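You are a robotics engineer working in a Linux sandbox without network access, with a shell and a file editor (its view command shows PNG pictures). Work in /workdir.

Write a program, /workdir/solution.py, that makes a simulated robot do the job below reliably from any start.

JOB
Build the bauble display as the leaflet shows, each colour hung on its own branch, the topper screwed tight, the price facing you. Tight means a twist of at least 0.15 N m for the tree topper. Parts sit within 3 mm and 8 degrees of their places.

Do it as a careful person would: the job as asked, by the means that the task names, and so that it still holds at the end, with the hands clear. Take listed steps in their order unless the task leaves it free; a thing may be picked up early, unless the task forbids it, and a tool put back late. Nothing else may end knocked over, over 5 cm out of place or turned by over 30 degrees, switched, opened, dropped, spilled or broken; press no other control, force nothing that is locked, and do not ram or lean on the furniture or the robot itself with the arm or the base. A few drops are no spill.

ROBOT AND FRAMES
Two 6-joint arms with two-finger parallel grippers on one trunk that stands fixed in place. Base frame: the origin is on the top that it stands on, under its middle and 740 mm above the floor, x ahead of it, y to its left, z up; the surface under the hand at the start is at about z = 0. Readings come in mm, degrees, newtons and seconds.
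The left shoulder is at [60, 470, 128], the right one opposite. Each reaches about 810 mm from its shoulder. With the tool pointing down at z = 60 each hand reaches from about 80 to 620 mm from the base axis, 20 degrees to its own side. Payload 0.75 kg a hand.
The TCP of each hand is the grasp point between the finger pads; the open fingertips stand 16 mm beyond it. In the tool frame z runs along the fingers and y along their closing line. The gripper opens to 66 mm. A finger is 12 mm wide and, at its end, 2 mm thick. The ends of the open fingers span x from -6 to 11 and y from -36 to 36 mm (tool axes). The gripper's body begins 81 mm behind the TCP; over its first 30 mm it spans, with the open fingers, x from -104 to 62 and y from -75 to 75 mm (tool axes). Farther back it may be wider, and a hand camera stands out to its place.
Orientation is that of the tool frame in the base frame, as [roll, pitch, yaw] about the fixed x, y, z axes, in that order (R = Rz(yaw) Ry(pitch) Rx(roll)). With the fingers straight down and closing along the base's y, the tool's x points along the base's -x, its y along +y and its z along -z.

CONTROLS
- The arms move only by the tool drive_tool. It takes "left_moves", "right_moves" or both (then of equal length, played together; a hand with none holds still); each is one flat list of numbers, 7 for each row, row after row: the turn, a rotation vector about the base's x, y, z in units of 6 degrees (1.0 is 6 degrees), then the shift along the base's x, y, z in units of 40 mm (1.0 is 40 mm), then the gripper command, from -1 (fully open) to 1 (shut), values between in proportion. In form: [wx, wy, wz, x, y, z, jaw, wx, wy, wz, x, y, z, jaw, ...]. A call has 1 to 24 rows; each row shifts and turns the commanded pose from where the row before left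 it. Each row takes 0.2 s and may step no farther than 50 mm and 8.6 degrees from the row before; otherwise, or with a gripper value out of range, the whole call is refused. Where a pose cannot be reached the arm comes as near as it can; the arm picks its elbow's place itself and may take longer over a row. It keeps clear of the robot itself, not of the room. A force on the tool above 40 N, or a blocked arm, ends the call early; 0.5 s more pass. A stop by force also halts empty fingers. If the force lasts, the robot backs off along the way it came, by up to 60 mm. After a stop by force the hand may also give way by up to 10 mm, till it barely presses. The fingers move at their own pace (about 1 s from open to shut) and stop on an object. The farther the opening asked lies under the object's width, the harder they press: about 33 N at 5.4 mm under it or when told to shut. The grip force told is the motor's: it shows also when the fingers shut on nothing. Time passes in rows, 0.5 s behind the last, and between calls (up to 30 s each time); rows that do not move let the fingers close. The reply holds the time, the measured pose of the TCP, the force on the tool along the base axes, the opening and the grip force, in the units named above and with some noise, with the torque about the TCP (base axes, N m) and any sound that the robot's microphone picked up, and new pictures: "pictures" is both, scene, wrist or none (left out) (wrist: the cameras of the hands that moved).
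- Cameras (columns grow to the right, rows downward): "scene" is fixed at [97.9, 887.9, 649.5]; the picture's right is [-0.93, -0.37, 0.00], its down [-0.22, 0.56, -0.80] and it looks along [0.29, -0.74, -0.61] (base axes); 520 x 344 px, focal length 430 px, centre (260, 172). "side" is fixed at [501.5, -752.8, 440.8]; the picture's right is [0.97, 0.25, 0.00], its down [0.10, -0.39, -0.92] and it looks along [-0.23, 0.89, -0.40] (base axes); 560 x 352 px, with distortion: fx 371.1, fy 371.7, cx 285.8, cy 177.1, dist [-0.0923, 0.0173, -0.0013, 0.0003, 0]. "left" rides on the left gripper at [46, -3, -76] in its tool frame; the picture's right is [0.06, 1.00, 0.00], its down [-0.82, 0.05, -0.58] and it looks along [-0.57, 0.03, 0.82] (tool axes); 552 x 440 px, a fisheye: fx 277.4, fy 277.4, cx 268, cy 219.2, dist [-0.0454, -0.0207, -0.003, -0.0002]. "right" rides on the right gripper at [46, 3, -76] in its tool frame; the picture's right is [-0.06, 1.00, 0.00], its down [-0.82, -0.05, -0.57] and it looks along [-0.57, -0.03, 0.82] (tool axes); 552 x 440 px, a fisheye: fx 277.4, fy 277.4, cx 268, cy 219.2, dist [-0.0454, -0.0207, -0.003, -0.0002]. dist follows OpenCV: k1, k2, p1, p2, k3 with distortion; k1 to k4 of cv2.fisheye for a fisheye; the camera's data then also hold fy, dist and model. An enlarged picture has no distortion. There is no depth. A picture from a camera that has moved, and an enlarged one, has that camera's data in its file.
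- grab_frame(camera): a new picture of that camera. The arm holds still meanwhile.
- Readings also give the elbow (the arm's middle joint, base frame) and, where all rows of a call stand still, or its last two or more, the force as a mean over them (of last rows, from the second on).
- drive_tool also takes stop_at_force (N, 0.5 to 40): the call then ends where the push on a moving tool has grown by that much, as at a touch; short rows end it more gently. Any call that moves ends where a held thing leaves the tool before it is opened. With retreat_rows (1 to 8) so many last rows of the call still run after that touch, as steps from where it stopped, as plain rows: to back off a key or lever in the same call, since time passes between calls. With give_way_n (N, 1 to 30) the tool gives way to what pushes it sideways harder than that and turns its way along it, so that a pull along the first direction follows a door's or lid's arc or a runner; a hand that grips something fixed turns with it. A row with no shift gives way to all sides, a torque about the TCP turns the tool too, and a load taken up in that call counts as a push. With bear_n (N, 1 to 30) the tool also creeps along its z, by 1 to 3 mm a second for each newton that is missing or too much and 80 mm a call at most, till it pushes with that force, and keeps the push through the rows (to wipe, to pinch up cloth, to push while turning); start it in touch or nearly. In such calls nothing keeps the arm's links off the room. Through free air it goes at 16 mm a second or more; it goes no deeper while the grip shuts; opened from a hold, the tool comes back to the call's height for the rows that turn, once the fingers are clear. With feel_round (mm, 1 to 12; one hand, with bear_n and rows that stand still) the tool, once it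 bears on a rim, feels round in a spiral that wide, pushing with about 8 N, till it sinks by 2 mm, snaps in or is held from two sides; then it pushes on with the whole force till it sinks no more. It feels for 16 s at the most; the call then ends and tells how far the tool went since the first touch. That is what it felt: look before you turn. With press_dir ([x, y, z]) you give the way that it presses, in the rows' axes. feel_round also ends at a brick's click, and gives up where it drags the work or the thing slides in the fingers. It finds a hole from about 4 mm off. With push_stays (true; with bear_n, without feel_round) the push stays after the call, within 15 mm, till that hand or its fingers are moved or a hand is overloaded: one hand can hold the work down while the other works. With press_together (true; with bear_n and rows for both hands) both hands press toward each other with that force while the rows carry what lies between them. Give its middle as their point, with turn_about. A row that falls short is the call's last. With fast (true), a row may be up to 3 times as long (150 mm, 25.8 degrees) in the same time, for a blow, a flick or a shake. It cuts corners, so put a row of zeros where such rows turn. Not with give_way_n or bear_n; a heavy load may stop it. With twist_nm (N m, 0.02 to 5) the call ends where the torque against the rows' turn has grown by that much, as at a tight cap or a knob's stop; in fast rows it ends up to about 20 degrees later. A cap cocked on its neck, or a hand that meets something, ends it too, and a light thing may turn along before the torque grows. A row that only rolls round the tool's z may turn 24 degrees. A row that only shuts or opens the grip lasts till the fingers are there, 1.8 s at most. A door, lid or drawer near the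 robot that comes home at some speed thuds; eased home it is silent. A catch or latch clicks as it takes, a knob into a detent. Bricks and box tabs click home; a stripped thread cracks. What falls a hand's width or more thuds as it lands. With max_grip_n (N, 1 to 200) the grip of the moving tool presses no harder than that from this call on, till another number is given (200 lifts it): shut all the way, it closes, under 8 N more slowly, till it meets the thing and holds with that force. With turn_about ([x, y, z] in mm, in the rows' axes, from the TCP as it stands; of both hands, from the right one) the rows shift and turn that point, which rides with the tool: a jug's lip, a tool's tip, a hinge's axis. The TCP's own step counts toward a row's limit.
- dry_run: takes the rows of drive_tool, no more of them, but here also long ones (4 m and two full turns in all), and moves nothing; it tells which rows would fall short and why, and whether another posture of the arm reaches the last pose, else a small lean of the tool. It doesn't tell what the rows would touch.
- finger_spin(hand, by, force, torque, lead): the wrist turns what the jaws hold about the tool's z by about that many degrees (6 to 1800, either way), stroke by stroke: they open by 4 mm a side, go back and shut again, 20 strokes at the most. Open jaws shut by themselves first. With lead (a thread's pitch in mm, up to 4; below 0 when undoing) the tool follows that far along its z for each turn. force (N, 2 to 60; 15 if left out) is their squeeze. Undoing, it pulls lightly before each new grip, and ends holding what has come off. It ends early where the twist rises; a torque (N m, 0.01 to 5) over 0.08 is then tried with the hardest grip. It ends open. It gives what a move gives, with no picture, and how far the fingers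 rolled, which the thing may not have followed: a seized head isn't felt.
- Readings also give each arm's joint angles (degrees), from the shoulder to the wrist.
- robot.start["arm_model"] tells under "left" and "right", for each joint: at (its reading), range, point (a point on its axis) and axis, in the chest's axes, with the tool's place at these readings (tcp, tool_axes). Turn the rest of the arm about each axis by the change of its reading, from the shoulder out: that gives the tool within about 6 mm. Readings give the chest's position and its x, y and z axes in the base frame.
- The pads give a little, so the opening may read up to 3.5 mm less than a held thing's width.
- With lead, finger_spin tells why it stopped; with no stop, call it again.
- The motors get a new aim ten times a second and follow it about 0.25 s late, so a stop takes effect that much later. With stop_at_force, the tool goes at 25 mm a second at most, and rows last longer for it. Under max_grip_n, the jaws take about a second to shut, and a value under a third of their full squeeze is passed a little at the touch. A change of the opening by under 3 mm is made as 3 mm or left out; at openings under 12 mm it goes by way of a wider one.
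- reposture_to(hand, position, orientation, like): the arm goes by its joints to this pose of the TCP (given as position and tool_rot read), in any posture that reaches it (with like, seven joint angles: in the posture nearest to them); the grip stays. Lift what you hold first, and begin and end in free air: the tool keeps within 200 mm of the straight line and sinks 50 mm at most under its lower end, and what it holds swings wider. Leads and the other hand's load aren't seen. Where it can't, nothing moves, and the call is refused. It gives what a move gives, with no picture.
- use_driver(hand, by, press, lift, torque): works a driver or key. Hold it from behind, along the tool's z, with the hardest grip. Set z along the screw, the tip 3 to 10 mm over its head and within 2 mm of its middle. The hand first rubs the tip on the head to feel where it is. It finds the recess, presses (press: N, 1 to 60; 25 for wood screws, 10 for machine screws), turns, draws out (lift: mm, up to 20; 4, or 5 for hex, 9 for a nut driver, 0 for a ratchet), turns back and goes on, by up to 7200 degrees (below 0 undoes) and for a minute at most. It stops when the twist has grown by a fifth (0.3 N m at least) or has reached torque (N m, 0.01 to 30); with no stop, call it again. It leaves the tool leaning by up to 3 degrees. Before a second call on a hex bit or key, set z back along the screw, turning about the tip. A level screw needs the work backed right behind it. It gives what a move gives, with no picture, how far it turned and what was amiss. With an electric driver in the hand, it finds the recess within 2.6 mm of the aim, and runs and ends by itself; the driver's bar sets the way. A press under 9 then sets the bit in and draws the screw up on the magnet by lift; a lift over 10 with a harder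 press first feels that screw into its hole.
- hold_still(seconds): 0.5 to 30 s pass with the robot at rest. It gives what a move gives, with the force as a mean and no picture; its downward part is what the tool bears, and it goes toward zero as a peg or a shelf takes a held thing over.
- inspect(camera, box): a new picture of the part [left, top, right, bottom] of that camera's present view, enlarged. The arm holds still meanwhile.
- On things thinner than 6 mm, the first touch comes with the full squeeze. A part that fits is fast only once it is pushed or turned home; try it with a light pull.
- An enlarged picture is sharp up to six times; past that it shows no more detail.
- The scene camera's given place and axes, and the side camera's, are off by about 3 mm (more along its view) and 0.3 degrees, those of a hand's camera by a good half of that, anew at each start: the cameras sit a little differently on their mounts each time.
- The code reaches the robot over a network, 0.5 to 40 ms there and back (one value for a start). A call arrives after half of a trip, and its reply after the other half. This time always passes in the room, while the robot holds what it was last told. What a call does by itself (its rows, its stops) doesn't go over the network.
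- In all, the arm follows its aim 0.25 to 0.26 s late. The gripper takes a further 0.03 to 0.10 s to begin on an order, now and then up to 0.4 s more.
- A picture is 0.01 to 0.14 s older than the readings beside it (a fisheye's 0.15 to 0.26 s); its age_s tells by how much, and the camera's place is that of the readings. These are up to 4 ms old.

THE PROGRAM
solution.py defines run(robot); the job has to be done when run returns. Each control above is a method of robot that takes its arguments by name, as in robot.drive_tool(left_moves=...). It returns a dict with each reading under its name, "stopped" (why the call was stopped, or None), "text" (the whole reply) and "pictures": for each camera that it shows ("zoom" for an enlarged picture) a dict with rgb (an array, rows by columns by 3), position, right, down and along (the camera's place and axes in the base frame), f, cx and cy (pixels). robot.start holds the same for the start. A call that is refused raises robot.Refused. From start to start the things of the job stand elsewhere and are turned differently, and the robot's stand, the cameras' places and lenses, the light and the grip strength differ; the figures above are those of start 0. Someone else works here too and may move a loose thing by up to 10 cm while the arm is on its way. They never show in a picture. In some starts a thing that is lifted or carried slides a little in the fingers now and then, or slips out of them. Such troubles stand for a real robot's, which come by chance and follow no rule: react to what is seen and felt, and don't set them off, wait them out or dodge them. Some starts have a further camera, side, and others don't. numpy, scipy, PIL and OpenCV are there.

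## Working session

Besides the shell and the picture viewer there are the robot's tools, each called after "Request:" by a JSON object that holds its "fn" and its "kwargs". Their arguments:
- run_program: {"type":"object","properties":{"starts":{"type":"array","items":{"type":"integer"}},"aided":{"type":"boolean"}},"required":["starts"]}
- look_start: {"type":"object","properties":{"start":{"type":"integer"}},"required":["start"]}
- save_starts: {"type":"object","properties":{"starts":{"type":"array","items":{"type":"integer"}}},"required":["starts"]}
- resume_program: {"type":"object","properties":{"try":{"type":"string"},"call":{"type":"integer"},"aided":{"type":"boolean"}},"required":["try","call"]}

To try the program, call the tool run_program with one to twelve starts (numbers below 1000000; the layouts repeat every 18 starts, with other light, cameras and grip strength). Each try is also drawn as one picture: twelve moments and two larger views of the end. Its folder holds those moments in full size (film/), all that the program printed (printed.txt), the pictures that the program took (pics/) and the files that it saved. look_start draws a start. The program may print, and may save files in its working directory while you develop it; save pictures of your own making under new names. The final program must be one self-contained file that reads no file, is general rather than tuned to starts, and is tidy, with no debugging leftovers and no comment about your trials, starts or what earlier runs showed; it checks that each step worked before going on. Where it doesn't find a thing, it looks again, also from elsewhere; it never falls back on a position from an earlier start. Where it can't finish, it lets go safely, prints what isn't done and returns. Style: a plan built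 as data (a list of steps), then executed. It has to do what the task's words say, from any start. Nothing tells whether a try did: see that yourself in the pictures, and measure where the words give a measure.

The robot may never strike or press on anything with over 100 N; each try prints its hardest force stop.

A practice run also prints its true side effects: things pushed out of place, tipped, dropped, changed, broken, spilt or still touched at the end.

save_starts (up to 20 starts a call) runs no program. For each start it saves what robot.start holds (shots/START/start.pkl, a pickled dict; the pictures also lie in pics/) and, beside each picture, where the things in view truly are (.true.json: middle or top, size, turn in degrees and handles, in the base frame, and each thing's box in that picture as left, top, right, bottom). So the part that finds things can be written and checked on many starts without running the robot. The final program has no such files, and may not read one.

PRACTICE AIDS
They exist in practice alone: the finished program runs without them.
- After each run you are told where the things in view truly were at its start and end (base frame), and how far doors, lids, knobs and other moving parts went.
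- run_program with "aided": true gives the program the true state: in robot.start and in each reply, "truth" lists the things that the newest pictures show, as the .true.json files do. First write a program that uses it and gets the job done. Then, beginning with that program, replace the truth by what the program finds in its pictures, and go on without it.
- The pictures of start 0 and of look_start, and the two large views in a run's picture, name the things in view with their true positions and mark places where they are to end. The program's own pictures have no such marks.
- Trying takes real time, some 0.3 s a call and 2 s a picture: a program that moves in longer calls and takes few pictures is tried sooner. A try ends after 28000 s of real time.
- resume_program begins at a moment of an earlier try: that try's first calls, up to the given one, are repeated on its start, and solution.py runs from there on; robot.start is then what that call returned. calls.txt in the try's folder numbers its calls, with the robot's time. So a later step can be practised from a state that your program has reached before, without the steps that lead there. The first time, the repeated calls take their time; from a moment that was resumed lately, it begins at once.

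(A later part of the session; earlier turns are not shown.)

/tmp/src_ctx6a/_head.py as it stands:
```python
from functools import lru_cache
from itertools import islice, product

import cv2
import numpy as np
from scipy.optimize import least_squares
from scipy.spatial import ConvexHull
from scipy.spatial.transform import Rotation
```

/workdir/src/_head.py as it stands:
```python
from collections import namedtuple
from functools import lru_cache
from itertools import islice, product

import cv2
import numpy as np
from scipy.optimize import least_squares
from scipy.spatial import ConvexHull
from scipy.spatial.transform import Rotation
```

Request:
{"fn": "run_program", "kwargs": {"starts": [16,13,4,1]}}

```text
start 16: the program ran to its end; ended at 324 s after 221 calls; force stops 0; side effects: none; picture: runs/032_start16/film.png
truly, at the start (base frame, mm): marble base middle [375.0, 151.0, 141.0], turned -128.0 degrees; long sleeve middle [446.0, -4.0, 38.0], turned -103.0 degrees; longest branch middle [383.0, -237.0, 7.0], turned -7.0 degrees; hooked bauble middle [228.0, 487.0, 47.0], turned -97.0 degrees; hooked bauble middle [280.0, 420.0, 47.0], turned -97.0 degrees; hooked bauble middle [272.0, 360.0, 47.0], turned -97.0 degrees; hooked bauble middle [406.0, 464.0, 47.0], turned -97.0 degrees; short sleeve middle [224.0, 257.0, 18.0], turned -110.0 degrees; long branch middle [372.0, -169.0, 7.0], turned -5.0 degrees; hooked bauble middle [213.0, 368.0, 47.0], turned -97.0 degrees; hooked bauble middle [347.0, 472.0, 47.0], turned -97.0 degrees; short sleeve middle [360.0, 277.0, 18.0], turned -94.0 degrees; short branch middle [345.0, -109.0, 7.0], turned 1.0 degrees; hooked bauble middle [287.0, 479.0, 47.0], turned -97.0 degrees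; hooked bauble middle [332.0, 353.0, 47.0], turned -97.0 degrees; short sleeve middle [216.0, 139.0, 18.0], turned -65.0 degrees
truly, at the end (base frame, mm): marble base middle [372.0, 153.0, 141.0], turned -120.0 degrees; long sleeve middle [372.0, 153.0, 68.0], turned 150.0 degrees; longest branch middle [372.0, 153.0, 112.0], turned 63.0 degrees; hooked bauble middle [228.0, 487.0, 47.0], turned -97.0 degrees; hooked bauble middle [280.0, 420.0, 47.0], turned -97.0 degrees; hooked bauble middle [272.0, 361.0, 47.0], turned -97.0 degrees; hooked bauble middle [406.0, 464.0, 47.0], turned -97.0 degrees; short sleeve middle [224.0, 257.0, 18.0], turned -110.0 degrees; long branch middle [372.0, -169.0, 7.0], turned -5.0 degrees; hooked bauble middle [212.0, 368.0, 47.0], turned -97.0 degrees; hooked bauble middle [347.0, 472.0, 47.0], turned -97.0 degrees; short sleeve middle [360.0, 277.0, 18.0], turned -94.0 degrees; short branch middle [345.0, -109.0, 7.0], turned 1.0 degrees; hooked bauble middle [287.0, 480.0, 47.0], turned -97.0 degrees; hooked bauble middle [331.0, 353.0, 47.0], turned -97.0 degrees; short sleeve middle [216.0, 139.0, 18.0], turned -65.0 degrees
, line 1986, in carry_out
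    step.action(cell, step.part, step.where)
    ~~~~~~~~~~~^^^^^^^^^^^^^^^^^^^^^^^^^^^^^
  File "solution.py", line 1665, in square_up
    cell.follow_base()
    ~~~~~~~~~~~~~~~~^^
  File "solution.py", line 1235, in follow_base
    rough = self.spot_base(("scene", "side"))
  File "solution.py", line 1218, in spot_base
    place = self.base_in(Picture(data, table_tint(data["rgb"])), -90 if self.base is None else heading(self.base[:, 0]))
  File "solution.py", line 1208, in base_in
    shapes = SLAB.shapes + POST.shapes * (clad == BASE_TOP)
                           ~~~~~~~~~~~~^~~~~~~~~~~~~~~~~~~~
TypeError: can't multiply sequence by non-int of type 'numpy.bool'

start 13: the program ran to its end; ended at 124 s after 88 calls; force stops 0; side effects: none; picture: runs/032_start13/film.png
truly, at the start (base frame, mm): marble base middle [406.0, 141.0, 141.0], turned -72.0 degrees; long sleeve middle [428.0, 24.0, 38.0], turned -89.0 degrees; longest branch middle [305.0, -213.0, 7.0], turned 5.0 degrees; hooked bauble middle [309.0, 472.0, 47.0], turned -94.0 degrees; hooked bauble middle [365.0, 409.0, 47.0], turned -94.0 degrees; hooked bauble middle [362.0, 349.0, 47.0], turned -94.0 degrees; hooked bauble middle [489.0, 461.0, 47.0], turned -94.0 degrees; short sleeve middle [176.0, 220.0, 18.0], turned -85.0 degrees; long branch middle [381.0, -150.0, 7.0], turned 3.0 degrees; hooked bauble middle [302.0, 352.0, 47.0], turned -94.0 degrees; hooked bauble middle [429.0, 465.0, 47.0], turned -94.0 degrees; short sleeve middle [286.0, 179.0, 18.0], turned -94.0 degrees; short branch middle [343.0, -100.0, 7.0], turned -1.0 degrees; hooked bauble middle [369.0, 469.0, 47.0], turned -94.0 degrees; hooked bauble middle [422.0, 345.0, 47.0], turned -94.0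 degrees; short sleeve middle [344.0, 279.0, 18.0], turned -126.0 degrees
truly, at the end (base frame, mm): marble base middle [406.0, 141.0, 141.0], turned -72.0 degrees; long sleeve middle [428.0, 24.0, 38.0], turned -89.0 degrees; longest branch middle [305.0, -213.0, 7.0], turned 5.0 degrees; hooked bauble middle [309.0, 472.0, 47.0], turned -94.0 degrees; hooked bauble middle [365.0, 409.0, 47.0], turned -94.0 degrees; hooked bauble middle [362.0, 349.0, 47.0], turned -94.0 degrees; hooked bauble middle [489.0, 461.0, 47.0], turned -94.0 degrees; short sleeve middle [176.0, 220.0, 18.0], turned -85.0 degrees; long branch middle [381.0, -150.0, 7.0], turned 3.0 degrees; hooked bauble middle [302.0, 352.0, 47.0], turned -94.0 degrees; hooked bauble middle [429.0, 465.0, 47.0], turned -94.0 degrees; short sleeve middle [286.0, 179.0, 18.0], turned -94.0 degrees; short branch middle [343.0, -100.0, 7.0], turned -1.0 degrees; hooked bauble middle [369.0, 469.0, 47.0], turned -94.0 degrees; hooked bauble middle [422.0, 345.0, 47.0], turned -94.0 degrees; short sleeve middle [344.0, 279.0, 18.0], turned -126.0 degrees
stand the price tag in the base, facing the robot: there is no room to take the price tag
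stand the price tag in the base, facing the robot: there is no room to take the price tag
stand the price tag in the base, facing the robot: there is no room to take the price tag
stand the price tag in the base, facing the robot: there is no room to take the price tag
stand the price tag in the base, facing the robot: there is no room to take the price tag
Stopped: it has gone wrong too often
Not done: stand the price tag in the base, facing the robot

start 4: the program ran to its end; ended at 1125 s after 723 calls; force stops 0; side effects: none; picture: runs/032_start4/film.png
truly, at the start (base frame, mm): marble base middle [418.0, 134.0, 141.0], turned -90.0 degrees; long sleeve middle [474.0, -37.0, 38.0], turned -120.0 degrees; longest branch middle [393.0, -240.0, 7.0], turned 2.0 degrees; hooked bauble middle [227.0, 456.0, 47.0], turned -88.0 degrees; hooked bauble middle [289.0, 398.0, 47.0], turned -88.0 degrees; hooked bauble middle [290.0, 338.0, 47.0], turned -88.0 degrees; hooked bauble middle [407.0, 461.0, 47.0], turned -88.0 degrees; short sleeve middle [152.0, 158.0, 18.0], turned -86.0 degrees; long branch middle [354.0, -176.0, 7.0], turned 6.0 degrees; hooked bauble middle [230.0, 336.0, 47.0], turned -88.0 degrees; hooked bauble middle [347.0, 460.0, 47.0], turned -88.0 degrees; short sleeve middle [289.0, 200.0, 18.0], turned -78.0 degrees; short branch middle [378.0, -109.0, 7.0], turned -5.0 degrees; hooked bauble middle [287.0, 458.0, 47.0], turned -88.0 degrees; hooked bauble middle [350.0, 340.0, 47.0], turned -88.0 degrees; short sleeve middle [405.0, 260.0, 18.0], turned -63.0 degrees
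truly, at the end (base frame, mm): marble base middle [418.0, 133.0, 141.0], turned -93.0 degrees; long sleeve middle [417.0, 133.0, 68.0], turned -105.0 degrees; longest branch middle [418.0, 133.0, 112.0], turned 87.0 degrees; hooked bauble middle [227.0, 456.0, 47.0], turned -88.0 degrees; hooked bauble middle [288.0, 398.0, 47.0], turned -88.0 degrees; hooked bauble middle [290.0, 338.0, 47.0], turned -88.0 degrees; hooked bauble middle [407.0, 461.0, 47.0], turned -88.0 degrees; short sleeve middle [417.0, 133.0, 137.0], turned 80.0 degrees; long branch middle [417.0, 133.0, 162.0], turned 177.0 degrees; hooked bauble middle [230.0, 336.0, 47.0], turned -88.0 degrees; hooked bauble middle [347.0, 460.0, 47.0], turned -88.0 degrees; short sleeve middle [417.0, 133.0, 187.0], turned -141.0 degrees; short branch middle [417.0, 133.0, 212.0], turned -94.0 degrees; hooked bauble middle [287.0, 458.0, 47.0], turned -88.0 degrees; hooked bauble middle [350.0, 340.0, 47.0], turned -88.0 degrees; short sleeve middle [417.0, 133.0, 237.0], turned -108.0 degrees
y", line 1986, in carry_out
    step.action(cell, step.part, step.where)
    ~~~~~~~~~~~^^^^^^^^^^^^^^^^^^^^^^^^^^^^^
  File "solution.py", line 1818, in tighten
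    cell.follow_base()
    ~~~~~~~~~~~~~~~~^^
  File "solution.py", line 1235, in follow_base
    rough = self.spot_base(("scene", "side"))
  File "solution.py", line 1218, in spot_base
    place = self.base_in(Picture(data, table_tint(data["rgb"])), -90 if self.base is None else heading(self.base[:, 0]))
  File "solution.py", line 1208, in base_in
    shapes = SLAB.shapes + POST.shapes * (clad == BASE_TOP)
                           ~~~~~~~~~~~~^~~~~~~~~~~~~~~~~~~~
TypeError: can't multiply sequence by non-int of type 'numpy.bool'

start 1: the program ran to its end; ended at 1199 s after 778 calls; force stops 0; side effects: none; picture: runs/032_start1/film.png
truly, at the start (base frame, mm): marble base middle [353.0, 125.0, 141.0], turned -95.0 degrees; long sleeve middle [452.0, 103.0, 38.0], turned -83.0 degrees; longest branch middle [301.0, -233.0, 7.0], turned -12.0 degrees; hooked bauble middle [240.0, 464.0, 47.0], turned -93.0 degrees; hooked bauble middle [296.0, 400.0, 47.0], turned -93.0 degrees; hooked bauble middle [293.0, 340.0, 47.0], turned -93.0 degrees; hooked bauble middle [419.0, 453.0, 47.0], turned -93.0 degrees; short sleeve middle [229.0, 150.0, 18.0], turned -89.0 degrees; long branch middle [335.0, -149.0, 7.0], turned 1.0 degrees; hooked bauble middle [233.0, 344.0, 47.0], turned -93.0 degrees; hooked bauble middle [360.0, 457.0, 47.0], turned -93.0 degrees; short sleeve middle [239.0, 205.0, 18.0], turned -96.0 degrees; short branch middle [398.0, -98.0, 7.0], turned 4.0 degrees; hooked bauble middle [300.0, 460.0, 47.0], turned -93.0 degrees; hooked bauble middle [352.0, 337.0, 47.0], turned -93.0 degrees; short sleeve middle [252.0, 250.0, 18.0], turned -108.0 degrees
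truly, at the end (base frame, mm): marble base middle [355.0, 125.0, 141.0], turned -96.0 degrees; long sleeve middle [355.0, 125.0, 68.0], turned -79.0 degrees; longest branch middle [355.0, 125.0, 112.0], turned 84.0 degrees; hooked bauble middle [239.0, 464.0, 47.0], turned -93.0 degrees; hooked bauble middle [296.0, 400.0, 47.0], turned -93.0 degrees; hooked bauble middle [292.0, 341.0, 47.0], turned -93.0 degrees; hooked bauble middle [419.0, 453.0, 47.0], turned -93.0 degrees; short sleeve middle [354.0, 125.0, 237.0], turned -65.0 degrees; long branch middle [355.0, 125.0, 162.0], turned 173.0 degrees; hooked bauble middle [232.0, 344.0, 47.0], turned -93.0 degrees; hooked bauble middle [359.0, 457.0, 47.0], turned -93.0 degrees; short sleeve middle [354.0, 125.0, 187.0], turned -111.0 degrees; short branch middle [355.0, 125.0, 212.0], turned 81.0 degrees; hooked bauble middle [299.0, 460.0, 47.0], turned -93.0 degrees; hooked bauble middle [352.0, 337.0, 47.0], turned -93.0 degrees; short sleeve middle [355.0, 124.0, 137.0], turned -109.0 degrees
y", line 1986, in carry_out
    step.action(cell, step.part, step.where)
    ~~~~~~~~~~~^^^^^^^^^^^^^^^^^^^^^^^^^^^^^
  File "solution.py", line 1818, in tighten
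    cell.follow_base()
    ~~~~~~~~~~~~~~~~^^
  File "solution.py", line 1235, in follow_base
    rough = self.spot_base(("scene", "side"))
  File "solution.py", line 1218, in spot_base
    place = self.base_in(Picture(data, table_tint(data["rgb"])), -90 if self.base is None else heading(self.base[:, 0]))
  File "solution.py", line 1208, in base_in
    shapes = SLAB.shapes + POST.shapes * (clad == BASE_TOP)
                           ~~~~~~~~~~~~^~~~~~~~~~~~~~~~~~~~
TypeError: can't multiply sequence by non-int of type 'numpy.bool'
```

```bash
cd /workdir; tail -4 runs/032_start16/notes.txt; echo; head -20 runs/032_start13/notes.txt; for s in 4 1; do echo; grep -E "stroke|gap|TROUBLE|STOP|FOUND|TIGHT|tag \[" runs/032_start$s/notes.txt | cut -c1-110 | (head -8; echo ...; tail -6); grep -c stroke runs/032_start$s/notes.txt; grep stud runs/032_start$s/notes.txt| cut -c1-60; done
```

```text
208 match longest branch pic44 sup 0.88/281 [0.5 0.5 -0.1 -0.0 0.1 2.0]
208 == mark s3
211 match longest branch pic45 sup 0.87/284 [-0.3 -0.1 -0.1 0.0 0.2 2.0]
218 turned [-3.5 -4.1 2.4 -0.4 -0.8 24.5]

3 base in sup 0.86/157 [408.5 125.8] -72.4
9 view base pic4 sup 0.95/301 [-3.6 20.0 -3.9 0.1 0.7 1.1]
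12 view base pic5 sup 0.86/359 [1.2 1.3 -1.1 0.5 0.1 0.0]
15 view base pic6 sup 0.88/378 [3.3 2.1 1.6 -0.5 -0.4 0.4]
18 view base pic7 sup 0.92/368 [-0.9 0.3 -0.5 0.1 -0.1 -0.2]
21 view base pic8 sup 0.94/471 [1.0 0.1 -0.5 0.0 -0.2 -0.0]
46 view base pic16 sup 0.95/281 [7.7 11.7 3.8 0.1 -1.7 2.1]
49 view base pic17 sup 0.94/309 [2.1 0.8 4.1 0.1 -0.1 0.0]
52 view base pic18 sup 0.92/346 [-3.3 4.5 -1.5 -0.4 0.7 0.6]
55 view base pic19 sup 0.90/354 [1.1 -1.2 -2.0 -0.1 0.4 0.4]
65 == mark ready
65 TROUBLE there is no room to take the price tag
66 base in sup 0.45/155 [411.0 122.0] -72.5
69 view base pic24 sup 0.94/292 [0.0 -0.2 0.4 -0.1 -0.1 0.0]
70 TROUBLE there is no room to take the price tag
71 base in sup 0.39/155 [411.1 122.0] -72.1
72 base in sup 0.97/134 [404.8 139.6] -71.7
75 view base pic27 sup 0.94/292 [0.2 0.1 0.1 -0.0 -0.1 0.0]
76 TROUBLE there is no room to take the price tag
77 base in sup 0.39/155 [411.1 122.0] -72.5

76 take price tag [0.1 -0.6 0.4] 3.1
107 tag [0.4 -0.2 0.0 -0.5 0.1 -0.3]
490 gap 5.6
513 stroke [0.6 0.9 0.1 0.3 0.8 0.8] [0.1 1.1 -0.4 -0.5 -0.4 0.1] 31.3
517 gap 4.3 [-0.0 0.5 0.0 0.0 0.0 -0.3]
526 stroke [0.5 0.2 0.2 0.4 0.6 0.6] [0.1 0.0 -0.4 -0.5 -0.6 -0.1] 30.9
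530 gap 4.0 [-0.2 -0.4 0.0 0.0 0.0 -0.1]
539 stroke [0.8 1.2 -0.4 0.3 0.3 0.6] [0.9 1.0 -0.5 -0.3 -0.8 0.4] 30.9
...
17
136 stud [0.4 0.8 -0.0] [-0.8 -0.2 -10.2] [8.7 -16.9 9.6]
198 stud [-0.4 -1.0 -0.7] [-0.1 -1.0 -3.9] [12.2 -7.1 6.7]
203 stud [-0.2 -0.6 0.0] [-0.1 -1.1 -6.0] [13.9 -8.0 7.4]
242 stud [-0.2 0.0 0.4] [-0.1 0.9 -9.6] [9.2 -14.5 7.1]
300 stud [-0.1 -0.0 -0.4] [-0.1 -0.1 -8.6] [7.2 -16.0 6.8]
338 stud [0.4 -0.2 -1.1] [0.3 -0.3 -10.6] [1.6 -2.3 7.2]
376 stud [-0.9 0.2 0.4] [0.4 0.8 -9.3] [17.2 -8.8 5.9]
414 stud [-0.8 0.0 0.8] [0.3 0.0 -11.0] [3.2 -1.9 6.1]
451 stud [-0.6 -0.0 -1.0] [-0.8 0.7 -9.0] [9.5 -15.2 6.7]
486 stud [-0.1 -0.5 -0.3] [0.4 0.4 -7.8] [12.6 -12.0 9.1]

78 take price tag [-0.3 -0.9 0.1] 3.0
126 tag [-0.1 -0.4 0.3 -0.4 0.5 0.0]
544 gap 5.2
567 stroke [-0.2 -0.4 -0.1 0.8 0.0 0.2] [-0.4 0.3 -1.5 -0.3 -0.2 -0.3] 30.5
571 gap 4.2 [-0.9 -0.6 0.0 0.0 0.0 -0.1]
580 stroke [0.0 0.1 0.3 0.7 0.5 0.6] [0.1 0.5 0.7 -0.6 -0.7 0.3] 30.5
584 gap 4.2 [0.1 0.1 0.0 0.0 0.0 0.0]
593 stroke [-0.2 0.3 0.5 1.1 0.7 0.4] [0.0 -0.4 0.2 -0.7 -0.7 0.1] 30.5
...
17
154 stud [0.7 0.4 1.8] [0.0 -0.0 -10.7] [16.0 -9.1 9.6]
214 stud [-0.2 -0.1 -0.3] [-0.1 -0.2 -9.7] [14.1 -8.1 5.6]
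251 stud [-0.1 -0.0 -0.5] [0.2 -0.9 -10.3] [6.9 -15.2 7.1]
311 stud [-1.3 -0.5 -0.0] [0.0 0.1 -10.3] [6.4 -14.3 6.1]
349 stud [0.2 -1.1 2.0] [-1.2 0.9 -10.3] [1.3 -1.7 7.2]
409 stud [-0.3 -0.1 -1.3] [0.5 -0.4 -9.4] [14.2 -7.0 5.1]
447 stud [-0.8 -0.3 -1.0] [0.2 -0.2 -10.1] [1.8 -1.4 6.7]
504 stud [0.3 0.4 -0.7] [0.0 0.3 -9.3] [4.8 -15.2 6.4]
540 stud [-1.5 -0.4 -1.0] [0.2 0.1 -8.4] [11.1 -13.9 8.4]
```

```bash
cd /workdir && ls && wc -l src/*.py && cat mk.sh exp_common.py full.py
```

```text
cal_006_start0.pkl
cal_006_start13.pkl
cal_006_start5.pkl
dev.py
dry.py
e1.py
e10.py
e2.py
e3.py
e4.py
e5.py
e6.py
e7.py
e8.py
e9.py
ed.py
exp_common.py
full.py
g.py
kin.py
lay.py
layouts.pkl
lib0.py
mk.sh
mock.py
mos.py
notes.txt
off.py
ov.py
p.py
pics
runs
sheet.py
shots
solution.py
src
start0
t1.py
t10.py
t11.py
t12.py
t13.py
t14.py
t15.py
t16.py
t17.py
t18.py
t19.py
t2.py
t20.py
t21.py
t22.py
t23.py
t24.py
t25.py
t26.py
t27.py
t28.py
t3.py
t30.py
t31.py
t32.py
t33.py
t34.py
t35.py
t36.py
t4.py
t5.py
t6.py
t7.py
t8.py
t9.py
v
zs.py
   10 src/_head.py
  248 src/a_geom.py
  102 src/b_kin.py
  293 src/c_vision.py
  193 src/d_models.py
  269 src/e_arm.py
  259 src/f_cell.py
  161 src/g_hands.py
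  130 src/h_post.py
   66 src/i_tag.py
   87 src/j_topper.py
  100 src/k_bauble.py
  100 src/y_plan.py
 2018 total
#!/bin/bash
# mk.sh [experiment.py]
if [ -n "$1" ]; then cat src/_head.py src/[a-y]_*.py exp_common.py $1 > solution.py; else cat src/_head.py src/[a-z]_*.py > solution.py; fi
python -c "import ast;ast.parse(open('solution.py').read())"

import pickle,sys,time,traceback
LOG=[]
class Rec:
    def __init__(s,robot): s.r=robot; s.start=robot.start; s.Refused=robot.Refused; LOG.append(('start',{},robot.start))
    def __getattr__(s,n):
        def f(**k):
            r=getattr(s.r,n)(**k); LOG.append((n,k,{a:b for a,b in r.items() if a not in('pictures','truth')}))
            return r
        return f
np.set_printoptions(precision=1,suppress=True,linewidth=200)
MATCHES=[]; PICS=[]; FITS=[]; STATES={}; LAST=[None]; BASECALL=[0]
_pi=Picture.__init__
def _rec(self,data,tint,camera=None,cover=()):
    _pi(self,data,tint,camera,cover); self.index=len(PICS); PICS.append((dict(data,rgb=cv2.imencode('.jpg',data['rgb'],[1,94,cv2.IMWRITE_JPEG_SAMPLING_FACTOR,cv2.IMWRITE_JPEG_SAMPLING_FACTOR_444])[1]),tint,self.camera,[(p,m) for s,p,m in cover],LAST[0]))
Picture.__init__=_rec
_call=Cell.call
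def _c(self,control,**k):
    r=_call(self,control,**k); LAST[0]=(control,k.get('camera'),self.reply['left_grip_width'],self.reply['right_grip_width'],len(LOG)-1); return r
Cell.call=_c
NOTES=open('notes.txt','w')
def ncall(): return BASECALL[0]+len(LOG)-1
def note(*a):
    out=[]
    if a[0]=='match': MATCHES.append((a[2].index,a[1],a[4],a[5],a[6],a[7]))
    if a[0]=='match': a=(a[0],a[1],[a[2]],a[3],difference(a[4],a[5]))
    if a[0]=='post': a=(a[0],a[1],a[2],difference(a[3],a[4]))
    for x in a:
        if isinstance(x,list) and x and isinstance(x[0],Picture): out.append('pic'+','.join(str(p.index) for p in x))
        elif isinstance(x,Fit):
            out.append('sup '+','.join('%.2f/%d'%sc for sc in zip(x.support,x.counts))); i=0
            for o,pl in zip(getattr(x,'outlines',[]),x.places(x.x)):
                if len(o.uv): FITS.append((o.picture.index,o.pixels(pl),x.found[i:i+len(o.uv)])); i+=len(o.uv)
        elif isinstance(x,float): out.append('%.1f'%x)
        elif isinstance(x,(list,np.ndarray)): out.append('['+' '.join('%.1f'%v for v in np.ravel(x))+']')
        else: out.append(str(x))
    print(ncall(),*out,file=NOTES,flush=True)
def state(c):
    return dict(base=c.base,things=[(t.place,t.in_hand,t.seat) for t in c.things],more=[(t.home,t.goal) for t in c.things],n=ncall(),n0=BASECALL[0],
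        arms={a.side:dict(offsets=a.offsets,opening=a.opening,pinch=a.pinch,grip=a.grip and dict(tool=a.grip.tool,span=a.grip.span,opening=a.grip.opening),aim=a.aim,trail=(a.trail.push.copy(),a.trail.state.copy(),a.trail.doubt.copy()),tint=a.tint,mount=a.mount,told_mount=a.told_mount,held=a.held and c.things.index(a.held)) for a in (c.left,c.right)})
def mark(c,name): STATES[name]=state(c); note('== mark',name)
def restore(robot,run,name):
    import glob
    S,first=pickle.load(open(glob.glob('/workdir/runs/%s*/states.pkl'%run)[0],'rb')); S=S[name]
    now=robot.start; robot.start=first; c=Cell(robot); c.reply=now; BASECALL[0]=S['n']
    c.base=S['base']
    for t,x in zip(c.things,S.get('more',[])): t.home,t.goal=x
    for t,x in zip(c.things,S['things']): t.place,t.in_hand,t.seat=x
    for a in (c.left,c.right):
        d=dict(S['arms'][a.side]); a.trail.push,a.trail.state,a.trail.doubt=d.pop('trail'); g=d.pop('grip',None); a.grip=g and type('G',(),g)(); a.__dict__.update(d); a.held=None if a.held is None else c.things[a.held]; a.read=read_joints(a.side,now)
    return c
def save(robot,extra=None):
    pickle.dump(LOG,open('log.pkl','wb')); pickle.dump((PICS,dict(extra or {},fits=FITS,matches=MATCHES)),open('pics.pkl','wb')); pickle.dump((STATES,robot.start),open('states.pkl','wb'))
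def named(c,name): return [t for t in c.things if t.name==name and t.seat is None]
def run(robot):
    robot=Rec(robot)
    try: build(Cell(robot),list(PLAN))
    except Exception: print(traceback.format_exc()[-700:])
    finally: save(robot)
```

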